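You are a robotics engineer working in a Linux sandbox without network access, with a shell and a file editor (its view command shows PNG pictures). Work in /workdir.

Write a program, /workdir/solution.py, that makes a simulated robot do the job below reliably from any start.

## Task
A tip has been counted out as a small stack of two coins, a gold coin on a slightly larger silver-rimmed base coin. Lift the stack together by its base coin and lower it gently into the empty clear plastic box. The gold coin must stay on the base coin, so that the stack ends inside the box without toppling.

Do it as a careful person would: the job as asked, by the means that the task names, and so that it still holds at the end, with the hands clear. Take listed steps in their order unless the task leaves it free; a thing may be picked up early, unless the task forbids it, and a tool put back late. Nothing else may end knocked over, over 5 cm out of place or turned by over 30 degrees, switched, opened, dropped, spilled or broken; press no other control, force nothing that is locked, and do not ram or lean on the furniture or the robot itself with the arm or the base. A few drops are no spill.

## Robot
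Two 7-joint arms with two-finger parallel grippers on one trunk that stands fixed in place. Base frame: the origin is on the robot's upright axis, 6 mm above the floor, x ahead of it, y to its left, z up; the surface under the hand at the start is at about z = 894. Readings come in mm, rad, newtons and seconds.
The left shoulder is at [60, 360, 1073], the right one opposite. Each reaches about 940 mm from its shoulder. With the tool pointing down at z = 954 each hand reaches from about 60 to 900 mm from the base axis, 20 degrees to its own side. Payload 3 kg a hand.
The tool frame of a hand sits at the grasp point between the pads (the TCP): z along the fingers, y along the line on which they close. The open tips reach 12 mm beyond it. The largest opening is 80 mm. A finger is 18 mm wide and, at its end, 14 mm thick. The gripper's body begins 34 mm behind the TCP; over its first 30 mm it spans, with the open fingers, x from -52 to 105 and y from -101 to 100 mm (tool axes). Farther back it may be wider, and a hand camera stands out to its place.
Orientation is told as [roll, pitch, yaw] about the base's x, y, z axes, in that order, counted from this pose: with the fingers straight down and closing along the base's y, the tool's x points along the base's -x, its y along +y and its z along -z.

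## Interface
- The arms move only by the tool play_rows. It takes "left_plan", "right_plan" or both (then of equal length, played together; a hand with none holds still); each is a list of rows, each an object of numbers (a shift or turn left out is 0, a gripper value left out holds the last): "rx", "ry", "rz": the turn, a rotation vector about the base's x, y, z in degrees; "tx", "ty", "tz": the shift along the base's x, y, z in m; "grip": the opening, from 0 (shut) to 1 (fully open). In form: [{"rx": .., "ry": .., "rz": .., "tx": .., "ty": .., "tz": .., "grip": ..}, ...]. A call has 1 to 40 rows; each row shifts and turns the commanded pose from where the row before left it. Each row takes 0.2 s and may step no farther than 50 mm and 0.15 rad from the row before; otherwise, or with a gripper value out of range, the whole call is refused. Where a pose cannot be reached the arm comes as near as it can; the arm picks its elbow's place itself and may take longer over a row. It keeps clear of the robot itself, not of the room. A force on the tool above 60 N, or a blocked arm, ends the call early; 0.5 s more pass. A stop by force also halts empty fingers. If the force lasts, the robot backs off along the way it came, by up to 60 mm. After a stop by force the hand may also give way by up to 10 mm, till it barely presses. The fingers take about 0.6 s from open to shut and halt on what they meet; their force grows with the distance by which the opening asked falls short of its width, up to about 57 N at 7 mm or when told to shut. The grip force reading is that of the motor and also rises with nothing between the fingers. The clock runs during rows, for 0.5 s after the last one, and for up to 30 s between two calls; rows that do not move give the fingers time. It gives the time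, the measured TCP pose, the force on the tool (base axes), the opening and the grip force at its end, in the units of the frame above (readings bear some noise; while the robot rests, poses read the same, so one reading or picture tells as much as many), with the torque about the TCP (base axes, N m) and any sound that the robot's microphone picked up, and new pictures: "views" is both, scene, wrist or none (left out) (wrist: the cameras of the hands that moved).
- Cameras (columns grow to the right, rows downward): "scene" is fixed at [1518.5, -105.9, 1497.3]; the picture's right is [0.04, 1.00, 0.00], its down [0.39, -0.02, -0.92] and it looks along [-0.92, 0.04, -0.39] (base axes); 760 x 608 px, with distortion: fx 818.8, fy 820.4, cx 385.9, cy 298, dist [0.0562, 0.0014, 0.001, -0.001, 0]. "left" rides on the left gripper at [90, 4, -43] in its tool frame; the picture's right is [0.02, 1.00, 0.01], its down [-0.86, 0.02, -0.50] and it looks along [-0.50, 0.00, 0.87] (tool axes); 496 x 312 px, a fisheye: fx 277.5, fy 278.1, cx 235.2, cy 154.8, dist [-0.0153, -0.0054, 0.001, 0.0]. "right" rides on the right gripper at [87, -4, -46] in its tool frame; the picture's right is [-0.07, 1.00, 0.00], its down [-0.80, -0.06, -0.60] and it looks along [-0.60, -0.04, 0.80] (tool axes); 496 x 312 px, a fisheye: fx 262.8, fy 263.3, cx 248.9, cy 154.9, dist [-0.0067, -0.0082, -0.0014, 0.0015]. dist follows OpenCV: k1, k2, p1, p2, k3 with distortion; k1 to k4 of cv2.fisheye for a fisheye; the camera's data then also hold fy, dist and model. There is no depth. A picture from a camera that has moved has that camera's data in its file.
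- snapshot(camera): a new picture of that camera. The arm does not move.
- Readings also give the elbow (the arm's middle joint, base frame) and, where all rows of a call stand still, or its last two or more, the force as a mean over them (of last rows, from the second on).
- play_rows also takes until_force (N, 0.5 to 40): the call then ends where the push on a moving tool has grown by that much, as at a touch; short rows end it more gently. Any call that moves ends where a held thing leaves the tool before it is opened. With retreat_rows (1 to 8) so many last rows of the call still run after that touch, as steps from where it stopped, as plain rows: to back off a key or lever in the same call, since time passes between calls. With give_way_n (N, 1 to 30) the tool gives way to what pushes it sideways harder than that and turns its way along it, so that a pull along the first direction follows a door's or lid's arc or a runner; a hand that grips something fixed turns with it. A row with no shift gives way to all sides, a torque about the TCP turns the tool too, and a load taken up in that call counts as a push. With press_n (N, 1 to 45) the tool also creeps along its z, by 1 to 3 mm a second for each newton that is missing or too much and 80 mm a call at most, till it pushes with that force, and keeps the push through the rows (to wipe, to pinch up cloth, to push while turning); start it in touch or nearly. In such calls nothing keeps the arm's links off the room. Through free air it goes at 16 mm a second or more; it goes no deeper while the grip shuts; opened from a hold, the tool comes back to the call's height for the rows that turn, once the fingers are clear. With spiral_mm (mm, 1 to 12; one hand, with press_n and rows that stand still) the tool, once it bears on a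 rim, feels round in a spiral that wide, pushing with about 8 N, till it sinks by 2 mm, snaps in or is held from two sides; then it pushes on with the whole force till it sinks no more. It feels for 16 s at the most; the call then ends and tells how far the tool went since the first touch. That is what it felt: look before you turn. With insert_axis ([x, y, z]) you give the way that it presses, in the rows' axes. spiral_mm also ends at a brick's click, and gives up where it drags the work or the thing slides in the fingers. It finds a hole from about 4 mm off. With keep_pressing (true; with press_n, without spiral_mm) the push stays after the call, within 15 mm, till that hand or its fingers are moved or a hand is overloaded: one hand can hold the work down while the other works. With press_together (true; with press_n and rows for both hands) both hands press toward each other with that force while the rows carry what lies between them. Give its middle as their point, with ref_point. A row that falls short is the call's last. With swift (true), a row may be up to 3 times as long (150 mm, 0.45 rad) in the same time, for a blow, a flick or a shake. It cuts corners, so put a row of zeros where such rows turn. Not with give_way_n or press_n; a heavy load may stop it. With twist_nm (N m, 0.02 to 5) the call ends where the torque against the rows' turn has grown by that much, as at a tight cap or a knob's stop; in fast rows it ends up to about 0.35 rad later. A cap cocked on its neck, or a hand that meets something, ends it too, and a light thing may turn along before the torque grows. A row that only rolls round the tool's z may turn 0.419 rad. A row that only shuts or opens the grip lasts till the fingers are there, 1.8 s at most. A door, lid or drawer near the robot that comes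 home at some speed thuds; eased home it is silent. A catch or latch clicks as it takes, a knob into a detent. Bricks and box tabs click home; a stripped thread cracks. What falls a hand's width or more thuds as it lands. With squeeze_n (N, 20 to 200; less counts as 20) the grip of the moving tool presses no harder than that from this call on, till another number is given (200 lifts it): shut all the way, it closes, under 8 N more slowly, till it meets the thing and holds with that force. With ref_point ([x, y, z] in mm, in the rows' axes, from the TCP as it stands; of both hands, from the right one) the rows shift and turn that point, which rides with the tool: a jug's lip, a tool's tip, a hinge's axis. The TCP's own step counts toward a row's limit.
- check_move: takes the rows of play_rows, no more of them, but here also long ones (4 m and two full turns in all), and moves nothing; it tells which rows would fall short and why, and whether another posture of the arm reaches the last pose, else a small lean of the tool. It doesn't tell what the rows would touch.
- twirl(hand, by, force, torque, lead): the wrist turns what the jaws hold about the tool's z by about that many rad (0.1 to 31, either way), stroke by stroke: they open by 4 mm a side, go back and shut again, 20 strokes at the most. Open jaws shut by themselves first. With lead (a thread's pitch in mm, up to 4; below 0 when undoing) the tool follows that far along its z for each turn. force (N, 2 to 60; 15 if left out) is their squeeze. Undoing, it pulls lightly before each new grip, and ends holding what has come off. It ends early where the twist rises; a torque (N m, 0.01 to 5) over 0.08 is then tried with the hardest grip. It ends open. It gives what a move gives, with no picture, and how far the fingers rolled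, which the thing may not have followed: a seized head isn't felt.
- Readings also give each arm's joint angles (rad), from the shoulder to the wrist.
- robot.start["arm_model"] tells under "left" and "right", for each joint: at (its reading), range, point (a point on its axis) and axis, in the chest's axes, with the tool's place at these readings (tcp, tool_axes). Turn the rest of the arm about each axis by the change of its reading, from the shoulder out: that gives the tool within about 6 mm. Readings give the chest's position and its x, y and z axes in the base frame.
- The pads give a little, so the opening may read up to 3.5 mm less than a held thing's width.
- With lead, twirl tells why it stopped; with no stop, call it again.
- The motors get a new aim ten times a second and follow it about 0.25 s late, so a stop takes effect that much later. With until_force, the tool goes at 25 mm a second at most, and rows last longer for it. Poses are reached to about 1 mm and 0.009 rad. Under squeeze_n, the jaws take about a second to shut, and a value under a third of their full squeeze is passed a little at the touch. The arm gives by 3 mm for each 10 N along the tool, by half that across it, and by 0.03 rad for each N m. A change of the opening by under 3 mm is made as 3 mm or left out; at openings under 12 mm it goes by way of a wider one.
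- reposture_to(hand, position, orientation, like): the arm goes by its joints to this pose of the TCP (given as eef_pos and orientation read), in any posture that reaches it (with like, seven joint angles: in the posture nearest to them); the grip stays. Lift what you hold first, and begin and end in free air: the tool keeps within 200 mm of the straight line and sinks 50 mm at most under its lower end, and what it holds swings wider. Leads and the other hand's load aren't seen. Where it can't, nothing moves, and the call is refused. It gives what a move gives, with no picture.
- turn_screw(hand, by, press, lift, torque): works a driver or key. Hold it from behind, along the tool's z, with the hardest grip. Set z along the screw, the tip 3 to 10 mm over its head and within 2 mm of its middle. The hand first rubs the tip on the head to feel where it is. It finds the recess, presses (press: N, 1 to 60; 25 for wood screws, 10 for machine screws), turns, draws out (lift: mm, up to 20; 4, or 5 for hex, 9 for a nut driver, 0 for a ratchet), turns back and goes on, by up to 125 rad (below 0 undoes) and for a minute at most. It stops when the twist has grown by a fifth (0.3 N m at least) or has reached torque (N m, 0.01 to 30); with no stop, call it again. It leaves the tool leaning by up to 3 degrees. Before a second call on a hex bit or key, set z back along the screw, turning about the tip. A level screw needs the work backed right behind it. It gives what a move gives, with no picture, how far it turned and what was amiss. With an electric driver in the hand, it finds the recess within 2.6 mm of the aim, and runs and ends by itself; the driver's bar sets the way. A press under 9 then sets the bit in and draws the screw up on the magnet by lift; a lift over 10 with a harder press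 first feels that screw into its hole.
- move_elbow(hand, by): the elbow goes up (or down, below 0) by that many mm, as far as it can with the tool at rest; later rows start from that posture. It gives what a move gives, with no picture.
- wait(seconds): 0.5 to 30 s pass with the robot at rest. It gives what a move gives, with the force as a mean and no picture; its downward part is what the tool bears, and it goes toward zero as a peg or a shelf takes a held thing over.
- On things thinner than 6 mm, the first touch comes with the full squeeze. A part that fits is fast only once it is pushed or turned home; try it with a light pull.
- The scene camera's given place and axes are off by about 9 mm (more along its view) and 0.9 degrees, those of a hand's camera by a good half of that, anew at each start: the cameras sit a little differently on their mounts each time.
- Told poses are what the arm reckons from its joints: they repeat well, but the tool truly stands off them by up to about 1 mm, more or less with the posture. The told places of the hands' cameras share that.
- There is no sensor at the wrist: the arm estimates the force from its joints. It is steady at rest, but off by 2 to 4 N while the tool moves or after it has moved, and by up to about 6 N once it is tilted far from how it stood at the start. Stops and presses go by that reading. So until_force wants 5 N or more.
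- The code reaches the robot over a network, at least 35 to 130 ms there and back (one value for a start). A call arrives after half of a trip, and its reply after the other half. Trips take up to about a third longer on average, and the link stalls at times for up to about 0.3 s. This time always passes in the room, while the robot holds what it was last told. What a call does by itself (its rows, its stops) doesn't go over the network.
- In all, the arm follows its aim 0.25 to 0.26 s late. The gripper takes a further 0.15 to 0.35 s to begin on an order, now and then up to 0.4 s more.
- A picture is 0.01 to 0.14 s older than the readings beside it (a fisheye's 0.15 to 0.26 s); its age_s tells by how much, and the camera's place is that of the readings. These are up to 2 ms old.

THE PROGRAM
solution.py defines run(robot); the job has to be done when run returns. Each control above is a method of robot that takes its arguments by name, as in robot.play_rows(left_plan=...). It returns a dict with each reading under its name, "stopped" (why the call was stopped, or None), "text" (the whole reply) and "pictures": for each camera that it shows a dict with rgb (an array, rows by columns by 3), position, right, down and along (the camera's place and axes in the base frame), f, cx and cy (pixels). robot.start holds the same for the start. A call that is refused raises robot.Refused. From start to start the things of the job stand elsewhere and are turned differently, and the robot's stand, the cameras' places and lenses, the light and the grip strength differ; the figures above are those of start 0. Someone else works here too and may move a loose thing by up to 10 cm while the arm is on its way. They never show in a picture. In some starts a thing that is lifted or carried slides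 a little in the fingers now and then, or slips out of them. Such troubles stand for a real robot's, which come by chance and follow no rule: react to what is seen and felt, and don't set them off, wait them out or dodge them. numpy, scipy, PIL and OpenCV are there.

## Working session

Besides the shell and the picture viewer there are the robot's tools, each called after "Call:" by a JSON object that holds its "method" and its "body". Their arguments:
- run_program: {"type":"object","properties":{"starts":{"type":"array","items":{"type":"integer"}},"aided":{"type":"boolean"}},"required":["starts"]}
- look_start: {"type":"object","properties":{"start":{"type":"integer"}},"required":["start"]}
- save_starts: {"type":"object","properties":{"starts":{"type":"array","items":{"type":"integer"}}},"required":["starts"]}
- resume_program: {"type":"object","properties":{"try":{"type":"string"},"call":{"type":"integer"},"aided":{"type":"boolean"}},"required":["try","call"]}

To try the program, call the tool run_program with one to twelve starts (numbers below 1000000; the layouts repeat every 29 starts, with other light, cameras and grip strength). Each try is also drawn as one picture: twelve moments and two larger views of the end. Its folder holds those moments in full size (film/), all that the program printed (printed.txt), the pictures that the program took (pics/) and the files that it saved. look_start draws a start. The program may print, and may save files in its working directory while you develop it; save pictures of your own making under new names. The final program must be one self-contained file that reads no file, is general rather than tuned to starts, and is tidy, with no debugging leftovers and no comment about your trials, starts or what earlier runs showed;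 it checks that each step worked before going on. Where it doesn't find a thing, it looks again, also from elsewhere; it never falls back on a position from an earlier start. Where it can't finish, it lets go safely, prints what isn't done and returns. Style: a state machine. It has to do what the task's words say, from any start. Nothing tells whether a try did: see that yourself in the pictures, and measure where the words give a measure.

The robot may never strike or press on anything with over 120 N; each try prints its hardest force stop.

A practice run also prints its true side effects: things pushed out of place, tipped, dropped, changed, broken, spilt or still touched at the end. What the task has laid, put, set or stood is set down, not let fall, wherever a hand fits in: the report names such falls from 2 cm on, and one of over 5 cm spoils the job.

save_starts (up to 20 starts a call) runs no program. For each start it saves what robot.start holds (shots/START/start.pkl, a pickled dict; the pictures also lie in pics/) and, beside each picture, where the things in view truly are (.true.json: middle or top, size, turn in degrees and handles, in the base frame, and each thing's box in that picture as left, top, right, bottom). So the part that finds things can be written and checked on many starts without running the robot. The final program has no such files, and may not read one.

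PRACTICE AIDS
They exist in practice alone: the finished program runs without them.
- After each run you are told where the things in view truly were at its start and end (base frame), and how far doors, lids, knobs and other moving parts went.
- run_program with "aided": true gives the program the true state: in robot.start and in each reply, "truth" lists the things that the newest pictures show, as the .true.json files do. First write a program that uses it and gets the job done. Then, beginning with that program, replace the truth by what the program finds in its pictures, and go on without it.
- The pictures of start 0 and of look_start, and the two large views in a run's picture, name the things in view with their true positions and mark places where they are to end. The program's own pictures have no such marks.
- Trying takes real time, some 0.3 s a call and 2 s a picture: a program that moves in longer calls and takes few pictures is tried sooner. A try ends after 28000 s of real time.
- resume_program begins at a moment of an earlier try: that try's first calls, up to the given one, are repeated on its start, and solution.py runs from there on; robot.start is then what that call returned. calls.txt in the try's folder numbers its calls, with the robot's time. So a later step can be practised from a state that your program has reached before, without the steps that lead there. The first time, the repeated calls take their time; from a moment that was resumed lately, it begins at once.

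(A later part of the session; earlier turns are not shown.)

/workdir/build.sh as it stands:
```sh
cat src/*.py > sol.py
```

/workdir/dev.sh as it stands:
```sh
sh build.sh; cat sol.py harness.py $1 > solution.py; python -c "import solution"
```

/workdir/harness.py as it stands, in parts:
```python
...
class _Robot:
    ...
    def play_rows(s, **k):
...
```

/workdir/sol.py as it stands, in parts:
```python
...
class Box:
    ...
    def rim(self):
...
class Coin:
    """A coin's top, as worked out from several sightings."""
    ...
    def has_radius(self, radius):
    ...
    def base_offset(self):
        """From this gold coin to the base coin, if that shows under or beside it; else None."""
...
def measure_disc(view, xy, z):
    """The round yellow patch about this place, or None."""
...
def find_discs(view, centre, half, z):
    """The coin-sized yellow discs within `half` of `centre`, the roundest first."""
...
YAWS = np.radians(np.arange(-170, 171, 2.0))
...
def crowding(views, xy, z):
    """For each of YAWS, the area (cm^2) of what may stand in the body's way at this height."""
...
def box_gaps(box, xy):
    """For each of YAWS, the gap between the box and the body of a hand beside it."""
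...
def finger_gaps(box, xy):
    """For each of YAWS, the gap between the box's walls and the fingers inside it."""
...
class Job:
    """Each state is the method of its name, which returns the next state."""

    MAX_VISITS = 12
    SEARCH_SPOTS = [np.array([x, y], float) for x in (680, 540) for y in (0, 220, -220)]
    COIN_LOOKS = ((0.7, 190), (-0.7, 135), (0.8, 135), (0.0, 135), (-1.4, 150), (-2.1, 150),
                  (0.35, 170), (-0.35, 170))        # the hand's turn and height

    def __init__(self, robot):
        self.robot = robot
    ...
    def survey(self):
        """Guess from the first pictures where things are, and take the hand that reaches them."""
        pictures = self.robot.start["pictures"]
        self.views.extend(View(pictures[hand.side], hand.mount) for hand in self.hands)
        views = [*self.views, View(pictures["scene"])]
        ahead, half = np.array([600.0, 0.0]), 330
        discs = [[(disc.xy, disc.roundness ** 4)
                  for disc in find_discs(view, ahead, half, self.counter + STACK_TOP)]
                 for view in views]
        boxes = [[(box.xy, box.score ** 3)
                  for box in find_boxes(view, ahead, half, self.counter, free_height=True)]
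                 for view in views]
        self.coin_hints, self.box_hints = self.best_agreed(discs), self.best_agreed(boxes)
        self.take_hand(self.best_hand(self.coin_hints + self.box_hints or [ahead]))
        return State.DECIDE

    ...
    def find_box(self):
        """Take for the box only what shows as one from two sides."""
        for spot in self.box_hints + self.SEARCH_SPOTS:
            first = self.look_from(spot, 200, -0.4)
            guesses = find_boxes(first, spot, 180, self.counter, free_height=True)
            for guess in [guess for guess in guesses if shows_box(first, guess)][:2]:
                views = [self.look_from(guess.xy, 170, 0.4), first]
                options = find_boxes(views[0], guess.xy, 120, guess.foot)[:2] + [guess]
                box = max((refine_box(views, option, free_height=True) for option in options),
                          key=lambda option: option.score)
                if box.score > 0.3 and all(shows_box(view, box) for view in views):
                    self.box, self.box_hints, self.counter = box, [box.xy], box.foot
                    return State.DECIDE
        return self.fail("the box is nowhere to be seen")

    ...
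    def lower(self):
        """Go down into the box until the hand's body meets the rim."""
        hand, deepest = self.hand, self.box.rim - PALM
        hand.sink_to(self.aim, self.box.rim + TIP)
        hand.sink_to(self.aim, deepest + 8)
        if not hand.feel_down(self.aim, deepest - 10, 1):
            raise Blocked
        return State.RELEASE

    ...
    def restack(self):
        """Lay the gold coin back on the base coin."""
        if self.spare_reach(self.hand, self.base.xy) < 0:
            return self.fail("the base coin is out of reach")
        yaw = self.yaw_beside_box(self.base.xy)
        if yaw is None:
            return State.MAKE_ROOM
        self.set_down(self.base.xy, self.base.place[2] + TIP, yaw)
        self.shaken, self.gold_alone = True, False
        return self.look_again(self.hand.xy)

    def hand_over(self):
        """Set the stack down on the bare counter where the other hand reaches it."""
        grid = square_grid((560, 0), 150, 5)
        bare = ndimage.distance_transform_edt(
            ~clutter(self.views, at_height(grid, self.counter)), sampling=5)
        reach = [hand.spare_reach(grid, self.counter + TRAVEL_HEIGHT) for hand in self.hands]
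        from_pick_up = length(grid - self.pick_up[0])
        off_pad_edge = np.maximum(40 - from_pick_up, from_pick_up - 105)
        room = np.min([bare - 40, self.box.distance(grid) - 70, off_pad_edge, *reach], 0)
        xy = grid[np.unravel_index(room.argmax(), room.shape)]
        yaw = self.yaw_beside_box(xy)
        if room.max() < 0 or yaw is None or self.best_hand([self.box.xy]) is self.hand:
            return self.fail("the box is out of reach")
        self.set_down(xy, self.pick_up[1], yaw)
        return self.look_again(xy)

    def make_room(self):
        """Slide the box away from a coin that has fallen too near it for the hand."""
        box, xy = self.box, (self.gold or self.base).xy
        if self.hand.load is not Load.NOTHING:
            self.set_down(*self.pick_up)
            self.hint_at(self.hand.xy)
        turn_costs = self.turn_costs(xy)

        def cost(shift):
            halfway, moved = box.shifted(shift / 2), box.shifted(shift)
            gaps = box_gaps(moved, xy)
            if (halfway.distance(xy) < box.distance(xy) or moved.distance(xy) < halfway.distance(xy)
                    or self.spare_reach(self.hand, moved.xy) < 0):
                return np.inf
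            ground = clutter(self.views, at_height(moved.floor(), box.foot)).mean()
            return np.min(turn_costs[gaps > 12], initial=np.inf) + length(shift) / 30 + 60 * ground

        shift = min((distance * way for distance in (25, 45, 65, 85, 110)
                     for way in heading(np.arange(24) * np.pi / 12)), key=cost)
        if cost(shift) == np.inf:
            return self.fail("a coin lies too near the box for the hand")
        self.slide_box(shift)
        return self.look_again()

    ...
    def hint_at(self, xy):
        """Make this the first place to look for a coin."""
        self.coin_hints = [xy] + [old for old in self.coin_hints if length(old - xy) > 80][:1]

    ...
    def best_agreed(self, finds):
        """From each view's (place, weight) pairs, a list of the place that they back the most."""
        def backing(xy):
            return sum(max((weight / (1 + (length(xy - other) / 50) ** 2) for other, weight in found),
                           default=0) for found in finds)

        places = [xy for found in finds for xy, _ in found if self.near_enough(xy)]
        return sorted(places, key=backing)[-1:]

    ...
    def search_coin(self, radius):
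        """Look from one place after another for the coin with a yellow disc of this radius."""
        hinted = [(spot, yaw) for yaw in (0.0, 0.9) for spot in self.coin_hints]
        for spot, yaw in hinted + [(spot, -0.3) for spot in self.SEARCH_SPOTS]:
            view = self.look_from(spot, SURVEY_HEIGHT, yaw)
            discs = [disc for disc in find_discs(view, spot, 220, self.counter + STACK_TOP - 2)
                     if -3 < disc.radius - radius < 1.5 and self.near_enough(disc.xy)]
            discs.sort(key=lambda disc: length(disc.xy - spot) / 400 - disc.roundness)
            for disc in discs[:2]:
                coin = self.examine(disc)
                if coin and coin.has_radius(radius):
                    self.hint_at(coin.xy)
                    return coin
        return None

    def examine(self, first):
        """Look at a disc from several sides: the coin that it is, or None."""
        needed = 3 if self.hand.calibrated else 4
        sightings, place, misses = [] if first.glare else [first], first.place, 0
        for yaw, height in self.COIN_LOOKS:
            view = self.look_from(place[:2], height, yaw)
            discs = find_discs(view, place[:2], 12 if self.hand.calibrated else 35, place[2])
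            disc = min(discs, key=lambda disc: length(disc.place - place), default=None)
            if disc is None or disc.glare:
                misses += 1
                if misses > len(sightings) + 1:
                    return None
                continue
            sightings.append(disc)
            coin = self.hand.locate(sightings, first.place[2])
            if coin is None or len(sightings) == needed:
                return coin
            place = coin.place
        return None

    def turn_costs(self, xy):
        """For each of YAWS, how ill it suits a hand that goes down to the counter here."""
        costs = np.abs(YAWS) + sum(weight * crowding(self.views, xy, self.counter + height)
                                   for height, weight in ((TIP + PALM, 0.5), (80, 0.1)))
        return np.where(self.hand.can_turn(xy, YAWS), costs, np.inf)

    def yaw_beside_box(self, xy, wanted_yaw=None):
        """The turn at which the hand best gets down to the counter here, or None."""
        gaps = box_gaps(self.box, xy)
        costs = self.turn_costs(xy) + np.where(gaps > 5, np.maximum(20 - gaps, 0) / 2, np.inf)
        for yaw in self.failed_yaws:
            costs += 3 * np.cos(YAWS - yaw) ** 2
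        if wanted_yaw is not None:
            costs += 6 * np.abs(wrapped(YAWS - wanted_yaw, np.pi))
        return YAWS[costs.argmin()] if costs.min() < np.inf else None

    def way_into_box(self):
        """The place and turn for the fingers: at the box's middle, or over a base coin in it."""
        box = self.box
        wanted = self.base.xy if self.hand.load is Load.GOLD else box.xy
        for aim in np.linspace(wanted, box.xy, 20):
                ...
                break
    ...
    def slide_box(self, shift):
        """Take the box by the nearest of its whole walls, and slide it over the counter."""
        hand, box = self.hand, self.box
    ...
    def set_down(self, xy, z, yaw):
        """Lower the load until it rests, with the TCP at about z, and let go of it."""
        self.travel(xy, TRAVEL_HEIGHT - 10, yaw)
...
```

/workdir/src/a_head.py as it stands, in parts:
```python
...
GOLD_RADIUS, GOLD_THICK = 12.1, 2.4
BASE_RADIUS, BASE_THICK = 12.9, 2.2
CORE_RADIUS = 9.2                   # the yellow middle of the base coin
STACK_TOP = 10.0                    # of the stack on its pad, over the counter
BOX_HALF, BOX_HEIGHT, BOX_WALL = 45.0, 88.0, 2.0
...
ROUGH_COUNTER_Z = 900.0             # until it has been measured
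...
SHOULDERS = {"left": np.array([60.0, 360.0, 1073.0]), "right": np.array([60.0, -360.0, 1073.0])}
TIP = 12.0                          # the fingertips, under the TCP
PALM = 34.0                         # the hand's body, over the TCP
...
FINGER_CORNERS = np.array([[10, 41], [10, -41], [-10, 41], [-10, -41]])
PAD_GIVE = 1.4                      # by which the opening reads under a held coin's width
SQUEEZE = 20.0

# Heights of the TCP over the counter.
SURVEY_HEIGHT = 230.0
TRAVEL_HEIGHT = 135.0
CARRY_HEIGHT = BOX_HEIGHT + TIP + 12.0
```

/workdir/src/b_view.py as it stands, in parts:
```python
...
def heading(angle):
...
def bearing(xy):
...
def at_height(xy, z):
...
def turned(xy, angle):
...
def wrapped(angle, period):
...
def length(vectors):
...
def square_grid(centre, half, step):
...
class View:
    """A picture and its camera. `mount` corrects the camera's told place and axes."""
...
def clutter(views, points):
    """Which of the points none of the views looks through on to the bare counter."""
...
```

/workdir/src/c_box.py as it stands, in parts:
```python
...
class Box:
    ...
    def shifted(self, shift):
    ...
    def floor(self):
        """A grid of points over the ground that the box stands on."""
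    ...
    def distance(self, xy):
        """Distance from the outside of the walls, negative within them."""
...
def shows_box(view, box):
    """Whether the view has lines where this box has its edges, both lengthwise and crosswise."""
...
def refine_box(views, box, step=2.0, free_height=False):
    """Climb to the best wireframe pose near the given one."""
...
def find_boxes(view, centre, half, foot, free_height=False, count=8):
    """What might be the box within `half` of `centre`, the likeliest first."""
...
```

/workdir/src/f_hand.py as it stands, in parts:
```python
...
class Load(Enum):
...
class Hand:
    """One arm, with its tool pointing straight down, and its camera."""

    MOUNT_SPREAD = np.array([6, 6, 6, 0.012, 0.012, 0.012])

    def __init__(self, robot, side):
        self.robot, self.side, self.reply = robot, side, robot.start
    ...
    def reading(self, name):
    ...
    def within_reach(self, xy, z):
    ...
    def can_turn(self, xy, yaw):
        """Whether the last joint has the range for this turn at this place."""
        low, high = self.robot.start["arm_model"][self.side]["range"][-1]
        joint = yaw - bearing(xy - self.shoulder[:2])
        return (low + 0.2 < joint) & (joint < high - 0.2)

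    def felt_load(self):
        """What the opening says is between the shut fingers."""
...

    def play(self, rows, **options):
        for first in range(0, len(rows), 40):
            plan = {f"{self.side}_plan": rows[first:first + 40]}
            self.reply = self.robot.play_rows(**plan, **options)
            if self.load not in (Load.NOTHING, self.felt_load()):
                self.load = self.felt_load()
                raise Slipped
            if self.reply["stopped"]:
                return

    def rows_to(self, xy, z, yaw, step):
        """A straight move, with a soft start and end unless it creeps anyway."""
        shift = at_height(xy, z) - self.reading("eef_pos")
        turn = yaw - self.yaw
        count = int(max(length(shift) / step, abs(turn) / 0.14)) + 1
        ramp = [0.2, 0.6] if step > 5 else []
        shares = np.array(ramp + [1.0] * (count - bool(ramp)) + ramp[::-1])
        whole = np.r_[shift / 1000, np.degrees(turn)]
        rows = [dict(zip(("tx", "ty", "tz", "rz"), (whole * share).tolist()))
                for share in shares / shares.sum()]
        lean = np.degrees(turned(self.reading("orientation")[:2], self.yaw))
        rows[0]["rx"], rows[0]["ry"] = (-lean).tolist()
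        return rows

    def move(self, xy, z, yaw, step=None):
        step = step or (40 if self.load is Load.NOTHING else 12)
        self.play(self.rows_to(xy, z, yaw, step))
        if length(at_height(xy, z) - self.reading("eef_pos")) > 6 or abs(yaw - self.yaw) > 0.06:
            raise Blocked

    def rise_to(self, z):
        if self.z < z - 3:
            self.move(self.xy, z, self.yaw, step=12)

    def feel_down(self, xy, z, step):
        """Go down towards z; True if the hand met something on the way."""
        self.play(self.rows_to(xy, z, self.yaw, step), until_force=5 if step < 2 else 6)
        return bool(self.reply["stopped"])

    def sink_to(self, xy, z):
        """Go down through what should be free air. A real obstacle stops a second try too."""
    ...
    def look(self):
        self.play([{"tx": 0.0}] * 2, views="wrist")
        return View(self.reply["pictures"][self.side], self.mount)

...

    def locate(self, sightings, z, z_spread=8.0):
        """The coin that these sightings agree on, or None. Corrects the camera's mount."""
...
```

```bash
cd /workdir && python - <<'E'
p='src/a_head.py'; s=open(p).read()
s=s.replace('''PAD_GIVE = 1.4                      # by which the opening reads under a held coin's width
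SQUEEZE = 20.0
''','''FIRM_GRIP, LIGHT_GRIP = 35.0, 20.0  # N
PAD_GIVE = 1.7                      # by which the opening reads under a held coin's width
''')
open(p,'w').write(s)

p='src/f_hand.py'; s=open(p).read()
s=s.replace('''        low, high = self.robot.start["arm_model"][self.side]["range"][-1]
        joint = yaw - bearing(xy - self.shoulder[:2])
''','''        model = self.robot.start["arm_model"][self.side]
        low, high = model["range"][-1]
        joint = np.sign(model["axis"][-1][2]) * (yaw - bearing(xy - self.shoulder[:2]))
''')
a=s.index('    def play(self'); b=s.index('    def locate(self')
s=s[:a]+'''    def play(self, rows, **options):
        for first in range(0, len(rows), 40):
            plan = {f"{self.side}_plan": rows[first:first + 40]}
            self.reply = self.robot.play_rows(**plan, **options)
            if self.load not in (Load.NOTHING, self.felt_load()):
                self.load = self.felt_load()
                raise Slipped
            if self.reply["stopped"]:
                return

    def rows_through(self, legs):
        """Rows for straight legs (xy, z, yaw, mm a row); quick legs start and end softly."""
        rows, here = [], np.r_[self.xy, self.z, self.yaw]
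        for xy, z, yaw, step in legs:
            change, here = np.r_[xy, z, yaw] - here, np.r_[xy, z, yaw]
            count = int(max(length(change[:3]) / step, abs(change[3]) / 0.14)) + 1
            shares = np.ones(count) if step <= 5 else np.r_[0.2, 0.6, np.ones(count - 1), 0.6, 0.2]
            whole = np.r_[change[:3] / 1000, np.degrees(change[3])]
            rows += [dict(zip(("tx", "ty", "tz", "rz"), (whole * share).tolist()))
                     for share in shares / shares.sum()]
        lean = np.degrees(turned(self.reading("orientation")[:2], self.yaw))
        rows[0]["rx"], rows[0]["ry"] = (-lean).tolist()
        return rows

    def move(self, xy, z, yaw, above=0.0, step=None, views="none"):
        """Move through free air, first straight up if the hand is lower than `above`."""
        step = step or (40 if self.load is Load.NOTHING else 28)
        rise = [(self.xy, above, self.yaw, min(step, 28))] if self.z < above - 3 else []
        self.play(self.rows_through(rise + [(xy, z, yaw, step)]) + self.PAUSE, views=views)
        if length(at_height(xy, z) - self.reading("eef_pos")) > 6 or abs(yaw - self.yaw) > 0.06:
            raise Blocked

    def sink_to(self, xy, z):
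        """Go down through what should be free air. A real obstacle stops a second try too."""
        for step in (5, 2):
            self.play(self.rows_through([(xy, z, self.yaw, step)]), until_force=6)
            if not self.reply["stopped"]:
                return
        raise Blocked

    def touch_down(self, xy, z, doubt):
        """Go over xy, then down, creeping at last, to a touch that is due within `doubt` of z."""
        for highest in (z + doubt - 1, z + doubt + 5):
            heights = (self.z, min(self.z, z + doubt), z - doubt - 5)
            legs = [(xy, height, self.yaw, step) for height, step in zip(heights, (5, 5, 1))]
            self.play(self.rows_through(legs), until_force=5)
            if not self.reply["stopped"]:
                break
            if self.z < highest:
                return
        raise Blocked

    def look(self):
        if self.reply is self.robot.start or not self.reply.get("pictures"):
            self.play(self.PAUSE, views="wrist")
        return View(self.reply["pictures"][self.side], self.mount)

    def shut(self, force):
        self.play([{"grip": 0.0}] + self.PAUSE, squeeze_n=force)
        self.load = self.felt_load()

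    def open(self, width):
        self.load = Load.NOTHING
        self.play(self.PAUSE + [{"grip": width / 80}] + self.PAUSE, squeeze_n=LIGHT_GRIP)

    def park(self):
        place = self.shoulder + (320, self.shoulder[1] / 3, 180)
        self.move(place[:2], place[2], 0.0)

'''+s[b:]
s=s.replace('''0.012, 0.012, 0.012])
''','''0.012, 0.012, 0.012])
    PAUSE = [{"tx": 0.0}] * 2
''')
open(p,'w').write(s)
E
cat > src/g_job.py <<'E'


# ------------------------------------------------------------ the state machine

class State(Enum):
    SURVEY = auto()
    DECIDE = auto()
    FIND_GOLD = auto()
    FIND_BOX = auto()
    APPROACH = auto()
    GRIP = auto()
    CARRY = auto()
    LOWER = auto()
    RELEASE = auto()
    FINISH = auto()
    # for when something has slipped or been moved
    AFTER_SLIP = auto()
    AFTER_BLOCK = auto()
    GLANCE_FOR_BASE = auto()
    FIND_BASE = auto()
    RESTACK = auto()
    PUT_BACK = auto()
    HAND_OVER = auto()
    MAKE_ROOM = auto()
    RETURN_BOX = auto()
    GIVE_UP = auto()
    END = auto()


class Job:
    """Each state is the method of its name, which returns the next state."""

    MAX_VISITS = 20
    SEARCH_SPOTS = [np.array([x, y], float) for x in (680, 540) for y in (0, 220, -220)]
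    COIN_LOOKS = ((0.7, 190), (-0.7, 135), (0.8, 135), (0.0, 135), (1.3, 150), (-1.3, 150),
                  (0.35, 170), (-0.35, 170))        # the hand's turn and height

    def __init__(self, robot):
        self.robot = robot
        self.hands = [Hand(robot, side) for side in SHOULDERS]
        self.hand = None
        self.counter = ROUGH_COUNTER_Z
        self.views = deque(maxlen=10)       # the latest views from above
        self.gold = self.base = self.box = None
        self.coin_hints, self.box_hints = [], []
        self.aim = None                     # where the fingers go down next
        self.pick_up = None                 # the hand's place and turn at its last grip
        self.tried_yaws = []                # since the last grip that found a coin
        self.apart = False                  # the gold coin is not on the base coin
        self.base_last_seen = None
        self.shaken = False                 # the coins may lie off each other's centre
        self.cross_yaw = None               # the turn for the second of two centring grips
        self.box_rechecked = False
        self.box_slid = np.zeros(2)         # how far the hand has moved the box
        self.problem = None

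    def run(self):
        state, visits = State.SURVEY, Counter()
        while state is not State.END and visits[State.GIVE_UP] < 3:
            if visits[state] >= self.MAX_VISITS and state is not State.DECIDE:
                state = self.fail(f"the step {state.name} came up too often")
            visits[state] += 1
            try:
                state = getattr(self, state.name.lower())()
            except Slipped:
                state = State.GIVE_UP if self.problem else State.AFTER_SLIP
            except (Blocked, self.robot.Refused):
                state = State.GIVE_UP if self.problem else State.AFTER_BLOCK
        if self.problem:
            print(f"Not done: the coins are not seen stacked in the box; {self.problem}.")
        else:
            print("Done: the coins lie stacked in the box.")

    # The plain way

    def survey(self):
        """Guess from the first pictures where things are, and take the hand that reaches them."""
        pictures = self.robot.start["pictures"]
        self.views.extend(View(pictures[hand.side], hand.mount) for hand in self.hands)
        views = [*self.views, View(pictures["scene"])]
        ahead, half = np.array([600.0, 0.0]), 330
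        discs = [[(disc.xy, disc.roundness ** 4)
                  for disc in find_discs(view, ahead, half, self.counter + STACK_TOP)]
                 for view in views]
        boxes = [[(box.xy, box.score ** 3)
                  for box in find_boxes(view, ahead, half, self.counter, free_height=True)]
                 for view in views]
        self.coin_hints, self.box_hints = self.best_agreed(discs), self.best_agreed(boxes)
        self.take_hand(self.best_hand(self.coin_hints + self.box_hints or [ahead]))
        return State.DECIDE

    def decide(self):
        """Choose the next step by what the hand holds and what is known."""
        load = self.hand.load
        if load is Load.NOTHING and not self.gold:
            return State.FIND_GOLD
        if self.apart and not self.base:
            return State.GLANCE_FOR_BASE if load is Load.GOLD else State.FIND_BASE
        if not self.box:
            return State.FIND_BOX
        if load is Load.NOTHING:
            return self.decide_pick_up()
        goal = self.base if self.apart else self.box
        if self.spare_reach(self.hand, goal.xy) < 0:
            return State.HAND_OVER
        return State.CARRY if self.box.distance(goal.xy) < 0 else State.RESTACK

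    def decide_pick_up(self):
        if self.box.distance(self.gold.xy) < 0:
            return State.RETURN_BOX if length(self.box_slid) > 30 else State.FINISH
        goal = self.base if self.apart else self.box
        for places in ([self.gold.xy, goal.xy], [self.gold.xy]):
            if self.spare_reach(self.hand, places) > 0:
                return State.MAKE_ROOM if self.hemmed_in() else State.APPROACH
            if self.spare_reach(self.best_hand(places), places) > 0:
                self.take_hand(self.best_hand(places))
                return self.look_again(self.gold.xy)
        return self.fail("they are out of reach")

    def find_gold(self):
        self.gold, self.box = self.search_coin(GOLD_RADIUS), None
        if not self.gold:
            return self.fail("the gold coin can't be found")
        if self.pick_up is None:
            self.counter = self.gold.place[2] - STACK_TOP
        offset = self.gold.base_offset()
        if offset is not None:
            self.apart = length(offset) > BASE_RADIUS
            self.base = Coin(at_height(self.gold.xy + offset, self.gold.place[2] - 1), [])
        return State.DECIDE

    def find_box(self):
        """Take for the box only what shows as one from two sides."""
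        for spot in self.box_hints + self.SEARCH_SPOTS:
            first = self.look_from(spot, 200, -0.4)
            guesses = find_boxes(first, spot, 180, self.counter, free_height=True)
            for guess in [guess for guess in guesses if shows_box(first, guess)][:2]:
                views = [self.look_from(guess.xy, 170, 0.4), first]
                options = find_boxes(views[0], guess.xy, 120, guess.foot)[:2] + [guess]
                box = max((refine_box(views, option, free_height=True) for option in options),
                          key=lambda option: option.score)
                if box.score > 0.3 and all(shows_box(view, box) for view in views):
                    self.box, self.box_hints, self.counter = box, [box.xy], box.foot
                    return State.DECIDE
        return self.fail("the box can't be found")

    def approach(self):
        """Bring the open fingers down over the gold coin, checking that it is still there."""
        hand, shift, wanted_yaw = self.hand, np.zeros(2), self.cross_yaw
        if self.base and length(self.base.xy - self.gold.xy) < 55:
            offset = self.base.xy - self.gold.xy
            if self.apart:      # keep the fingers off the base coin
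                wanted_yaw = bearing(offset)
            else:               # let them push the coins into line
                shift, wanted_yaw, self.shaken = offset / 2, bearing(offset) + np.pi / 2, True
        yaw = self.yaw_beside_box(self.gold.xy, wanted_yaw)
        self.tried_yaws.append(yaw)
        self.travel(self.gold.xy + shift, TRAVEL_HEIGHT, yaw)
        hand.open(40 + 2 * length(shift))
        for height in (TRAVEL_HEIGHT - STACK_TOP, 65, 26):
            hand.sink_to(self.gold.xy + shift, self.gold.place[2] + height)
            disc = measure_disc(hand.look(), self.gold.xy, self.gold.place[2])
            if disc and length(disc.xy - self.gold.xy) > 6:
                return self.look_again(disc.xy)
            if disc and not disc.glare and disc.roundness > 0.8:
                self.gold = hand.locate(self.gold.sightings + [disc], disc.place[2]) or self.gold
        self.aim = self.gold.xy + shift
        return State.GRIP if disc else self.look_again(self.aim)

    def grip(self):
        """Shut the fingers with their tips on the surface; the opening tells what they hold."""
        hand = self.hand
        top = self.gold.place[2]
        due = top - GOLD_THICK - BASE_THICK + TIP
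        hand.touch_down(self.aim, due, doubt=12)
        self.pick_up, error = (hand.xy, hand.z, hand.yaw), hand.z - due
        hand.shut(FIRM_GRIP)
        if hand.load is Load.STACK and not hand.calibrated:
            hand.calibrated = bool(hand.locate(self.gold.sightings, top + error, z_spread=0.3))
            self.counter = self.box.foot = self.box.foot + error
        if hand.load is not Load.NOTHING:
            as_expected = self.apart == (hand.load is Load.GOLD)
            self.apart = hand.load is Load.GOLD
            self.tried_yaws, self.cross_yaw, self.box_rechecked = [], None, False
            if self.shaken and not self.apart:
                self.shaken, self.cross_yaw = False, hand.yaw + np.pi / 2
            elif as_expected:
                return State.DECIDE
        hand.open(40)
        return self.look_again(hand.xy)

    def carry(self):
        """Lift the load, take it over the box, and check that the box still stands there."""
        aim, yaw = self.way_into_box()
        self.travel(aim, CARRY_HEIGHT, yaw, views="wrist")
        view = self.hand.look()
        seen = refine_box([view], self.box, step=1.2)
        if shows_box(view, seen) and length(seen.xy - self.box.xy) < 5:
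            self.box = seen
        elif not self.box_rechecked:
            self.box, self.box_rechecked = None, True
            return self.look_again()
        if self.apart:
            self.base = self.spot_base(view, self.base.xy, 15) or self.base
        self.aim, yaw = self.way_into_box()
        if abs(yaw - self.hand.yaw) > 0.05:
            self.travel(self.aim, CARRY_HEIGHT, yaw)
        return State.LOWER

    def lower(self):
        """Go down into the box until the hand's body meets the rim."""
        self.hand.touch_down(self.aim, self.box.rim - PALM, doubt=5)
        return State.RELEASE

    def release(self):
        self.hand.open(30)
        self.apart = False
        return self.look_again(self.hand.xy)

    def finish(self):
        if self.apart:
            return self.fail("the gold coin lies in it, but not on the base coin")
        self.withdraw()
        return State.END

    # Recoveries

    def after_slip(self):
        self.shaken = True
        self.apart = self.apart or self.hand.load is Load.GOLD
        return self.look_again(self.hand.xy)

    def after_block(self):
        self.box = None
        return self.look_again()

    def glance_for_base(self):
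        """With the gold coin still in the fingers, look for the base coin along the way."""
        hand = self.hand
        here, yaw = hand.xy, np.clip(hand.yaw, -0.4, 0.4)
        self.base = self.spot_base(hand.look(), here, 150)
        for xy, turn in ((here, yaw + 0.5), ((here + self.pick_up[0]) / 2, yaw - 0.4)):
            self.base = self.base or self.spot_base(self.look_from(xy, TRAVEL_HEIGHT, turn), xy, 180)
        return State.DECIDE if self.base else State.PUT_BACK

    def find_base(self):
        """A base coin that shows nowhere may be under the gold coin after all."""
        self.base = self.search_coin(CORE_RADIUS, not_at=self.gold.xy)
        if self.base:
            self.base_last_seen = self.base.xy
        elif self.base_last_seen is None or length(self.base_last_seen - self.gold.xy) < 20:
            self.apart = False
        else:
            return self.fail("the base coin can't be found")
        return State.DECIDE

    def restack(self):
        """Lay the gold coin back on the base coin."""
        yaw = self.yaw_beside_box(self.base.xy)
        if yaw is None:
            return State.PUT_BACK
        self.travel(self.base.xy, CARRY_HEIGHT, yaw, views="wrist")
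        base = self.spot_base(self.hand.look(), self.base.xy, 15, self.base.place[2]) or self.base
        self.set_down(base.xy, base.place[2] + TIP)
        self.shaken, self.apart, self.base_last_seen = True, False, None
        return self.look_again(base.xy)

    def put_back(self):
        """Free the hand by laying its load down where it was picked up."""
        xy, z, yaw = self.pick_up
        self.travel(xy, CARRY_HEIGHT, yaw)
        self.set_down(xy, z)
        return self.look_again(xy)

    def hand_over(self):
        """Lay the load down on a bare spot that both hands reach."""
        grid = square_grid((560, 0), 150, 5)
        bare = ndimage.distance_transform_edt(
            ~clutter(self.views, at_height(grid, self.counter)), sampling=5)
        reach = [hand.spare_reach(grid, self.counter + TRAVEL_HEIGHT) for hand in self.hands]
        from_pick_up = length(grid - self.pick_up[0])
        off_pad_edge = np.maximum(40 - from_pick_up, from_pick_up - 105)
        room = np.min([bare - 40, self.box.distance(grid) - 70, off_pad_edge, *reach], 0)
        xy = grid[np.unravel_index(room.argmax(), room.shape)]
        yaw = self.yaw_beside_box(xy)
        if room.max() < 0 or yaw is None or not self.reachable(self.box.xy):
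            return self.fail("the box is out of reach")
        self.travel(xy, CARRY_HEIGHT, yaw)
        self.set_down(xy, self.counter + TIP + 3)
        return self.look_again(xy)

    def make_room(self):
        """Slide the box away from a coin that has fallen too near it for the hand."""
        box, xy = self.box, self.hemmed_in().xy
        coins = np.array([coin.xy for coin in (self.gold, self.base)
                          if coin and box.distance(coin.xy) > 0])
        kept_off = np.minimum(box.distance(coins), BASE_RADIUS + 8) - 0.5
        turn_costs = self.turn_costs(xy)

        def cost(shift):
            way = [box.shifted(shift * share) for share in (0.1, 0.3, 0.6, 1)]
            if (any((step.distance(coins) < kept_off).any() for step in way)
                    or self.spare_reach(self.hand, way[-1].xy) < 0):
                return np.inf
            ground = clutter(self.views, at_height(way[-1].floor(), box.foot)).mean()
            best_turn = np.min(turn_costs[box_gaps(way[-1], xy) > 12], initial=np.inf)
            return best_turn + length(shift) / 30 + 60 * ground

        shift = min((distance * way for distance in (25, 45, 65, 85, 110)
                     for way in heading(np.arange(24) * np.pi / 12)), key=cost)
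        if cost(shift) == np.inf:
            return self.fail("a coin lies too near the box for the hand")
        self.slide_box(shift)
        return self.look_again(self.gold.xy)

    def return_box(self):
        self.slide_box(-self.box_slid)
        return self.look_again(self.box_hints[0])

    def give_up(self):
        if self.hand.load is not Load.NOTHING:
            self.put_back()
        self.withdraw()
        return State.END

    # What is known

    def fail(self, problem):
        self.problem = problem
        return State.GIVE_UP

    def hint_at(self, xy):
        """Make this the first place to look for a coin."""
        self.coin_hints = [xy] + [old for old in self.coin_hints if length(old - xy) > 80][:1]

    def look_again(self, xy=None):
        if xy is not None:
            self.hint_at(xy)
        self.gold = self.base = None
        return State.DECIDE

    def spare_reach(self, hand, places):
        return np.min(hand.spare_reach(np.array(places), self.counter + TRAVEL_HEIGHT))

    def best_hand(self, places):
        return max(self.hands, key=lambda hand: self.spare_reach(hand, places))

    def reachable(self, xy, slack=0):
        return self.spare_reach(self.best_hand(xy), xy) > -slack

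    def best_agreed(self, finds):
        """From each view's (place, weight) pairs, a list of the place that they back the most."""
        def backing(xy):
            return sum(max((weight / (1 + (length(xy - place) / 50) ** 2) for place, weight in found),
                           default=0) for found in finds)

        places = [xy for found in finds for xy, _ in found if self.reachable(xy, slack=40)]
        return sorted(places, key=backing)[-1:]

    def hemmed_in(self):
        """A coin so close beside the box that the hand can't get down to it, or None."""
        coins = [self.gold, self.base] if self.apart else [self.gold]
        return next((coin for coin in coins if self.box.distance(coin.xy) > 0
                     and self.yaw_beside_box(coin.xy) is None), None)

    # Looking

    def look_from(self, xy, height, yaw):
        self.travel(self.hand.within_reach(xy, self.counter + height), height, yaw, views="wrist")
        self.views.append(self.hand.look())
        return self.views[-1]

    def search_coin(self, radius, not_at=None):
        """Look from one place after another for the coin with a yellow disc of this radius."""
        hinted = [(spot, yaw) for yaw in (0.0, 0.8) for spot in self.coin_hints]
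        for spot, yaw in hinted + [(spot, -0.3) for spot in self.SEARCH_SPOTS]:
            view = self.look_from(spot, SURVEY_HEIGHT, yaw)
            discs = [disc for disc in find_discs(view, spot, 220, self.counter + STACK_TOP - 2)
                     if -3 < disc.radius - radius < 1.5 and self.reachable(disc.xy, slack=40)
                     and (not_at is None or length(disc.xy - not_at) > GOLD_RADIUS)]
            discs.sort(key=lambda disc: length(disc.xy - spot) / 400 - disc.roundness)
            for disc in discs[:2]:
                coin = self.examine(disc)
                if coin and coin.has_radius(radius):
                    self.hint_at(coin.xy)
                    return coin
        return None

    def examine(self, first):
        """Look at a disc from several sides: the coin that it is, or None."""
        hand = self.hand
        needed, half = (3, 12) if hand.calibrated else (4, 35)
        sightings, place, misses = [] if first.glare else [first], first.place, 0
        for yaw, height in self.COIN_LOOKS:
            if misses > len(sightings) + 1 or not hand.can_turn(place[:2], yaw):
                continue
            discs = find_discs(self.look_from(place[:2], height, yaw), place[:2], half, place[2])
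            disc = min(discs, key=lambda disc: length(disc.place - place), default=None)
            if disc is None or disc.glare:
                misses += 1
                continue
            sightings.append(disc)
            coin = hand.locate(sightings, first.place[2])
            if coin is None or len(sightings) == needed:
                return coin
            place = coin.place
        return None

    def spot_base(self, view, xy, half, z=None):
        """The base coin as one view shows it, or None."""
        for disc in find_discs(view, xy, half, z or self.counter + STACK_TOP / 2):
            coin = Coin(disc.place, [disc])
            if disc.roundness > 0.75 and coin.has_radius(CORE_RADIUS):
                self.base_last_seen = coin.xy
                self.hint_at(coin.xy)
                return coin
        return None

    # Moving

    def take_hand(self, hand):
        if self.hand:
            self.withdraw()
        self.hand = hand
        next(other for other in self.hands if other is not hand).park()

    def travel(self, xy, height, yaw, views="none"):
        self.hand.move(xy, self.counter + height, yaw, self.counter + CARRY_HEIGHT, views=views)

    def withdraw(self):
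        xy = self.hand.within_reach(self.hand.xy, self.counter + SURVEY_HEIGHT)
        self.travel(xy, SURVEY_HEIGHT, 0.0)

    def set_down(self, xy, z):
        """Lower the load until it rests, with the TCP at about z, and let go of it."""
        self.hand.touch_down(xy, z, doubt=7)
        self.hand.open(36)

    def slide_box(self, shift):
        """Take the box by the nearest of its whole walls, and slide it over the counter."""
        hand, box = self.hand, self.box
        walls = box.xy + BOX_HALF * heading(box.yaw + np.arange(1, 4) * np.pi / 2)
        wall = max(walls, key=lambda xy: self.spare_reach(hand, xy))
        yaws = wrapped(bearing(wall - box.xy) + np.array([-0.5, 0.5]) * np.pi, 2 * np.pi)
        self.travel(wall, TRAVEL_HEIGHT, min(yaws[hand.can_turn(wall, yaws)], key=abs))
        hand.open(24)
        hand.sink_to(wall, box.rim - 8)
        hand.shut(LIGHT_GRIP)
        start = hand.xy
        try:
            hand.move(start + shift, hand.z, hand.yaw, step=6)
        finally:
            self.box, self.box_hints = None, [box.xy + hand.xy - start]
            self.box_slid += hand.xy - start
            hand.open(24)

    def turn_costs(self, xy):
        """For each of YAWS, how ill it suits a hand that goes down to the counter here."""
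        costs = np.abs(YAWS) + sum(weight * crowding(self.views, xy, self.counter + height)
                                   for height, weight in ((TIP + PALM, 0.5), (80, 0.1)))
        return np.where(self.hand.can_turn(xy, YAWS), costs, np.inf)

    def yaw_beside_box(self, xy, wanted_yaw=None):
        """The turn at which the hand best gets down to the counter here, or None."""
        gaps = box_gaps(self.box, xy)
        costs = self.turn_costs(xy) + np.where(gaps > 5, np.maximum(20 - gaps, 0) / 2, np.inf)
        for yaw in self.tried_yaws:
            costs += 3 * np.cos(YAWS - yaw) ** 2
        if wanted_yaw is not None:
            costs += 6 * np.abs(wrapped(YAWS - wanted_yaw, np.pi))
        return YAWS[costs.argmin()] if costs.min() < np.inf else None

    def way_into_box(self):
        """The place and turn for the fingers: at the box's middle, or over a base coin in it."""
        box, hand = self.box, self.hand
        for aim in np.linspace(self.base.xy if self.apart else box.xy, box.xy, 20):
            gaps = np.where(hand.can_turn(aim, YAWS), finger_gaps(box, aim), -np.inf)
            if gaps.max() > 2:
                break
        costs = (np.abs(YAWS - hand.yaw) - 4 * np.minimum(gaps, 7)
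                 + 0.1 * crowding(self.views, aim, box.rim - 10))
        return aim, YAWS[costs.argmin()]


def run(robot):
    Job(robot).run()
E
sh dev.sh
```

```text
(no output)
```

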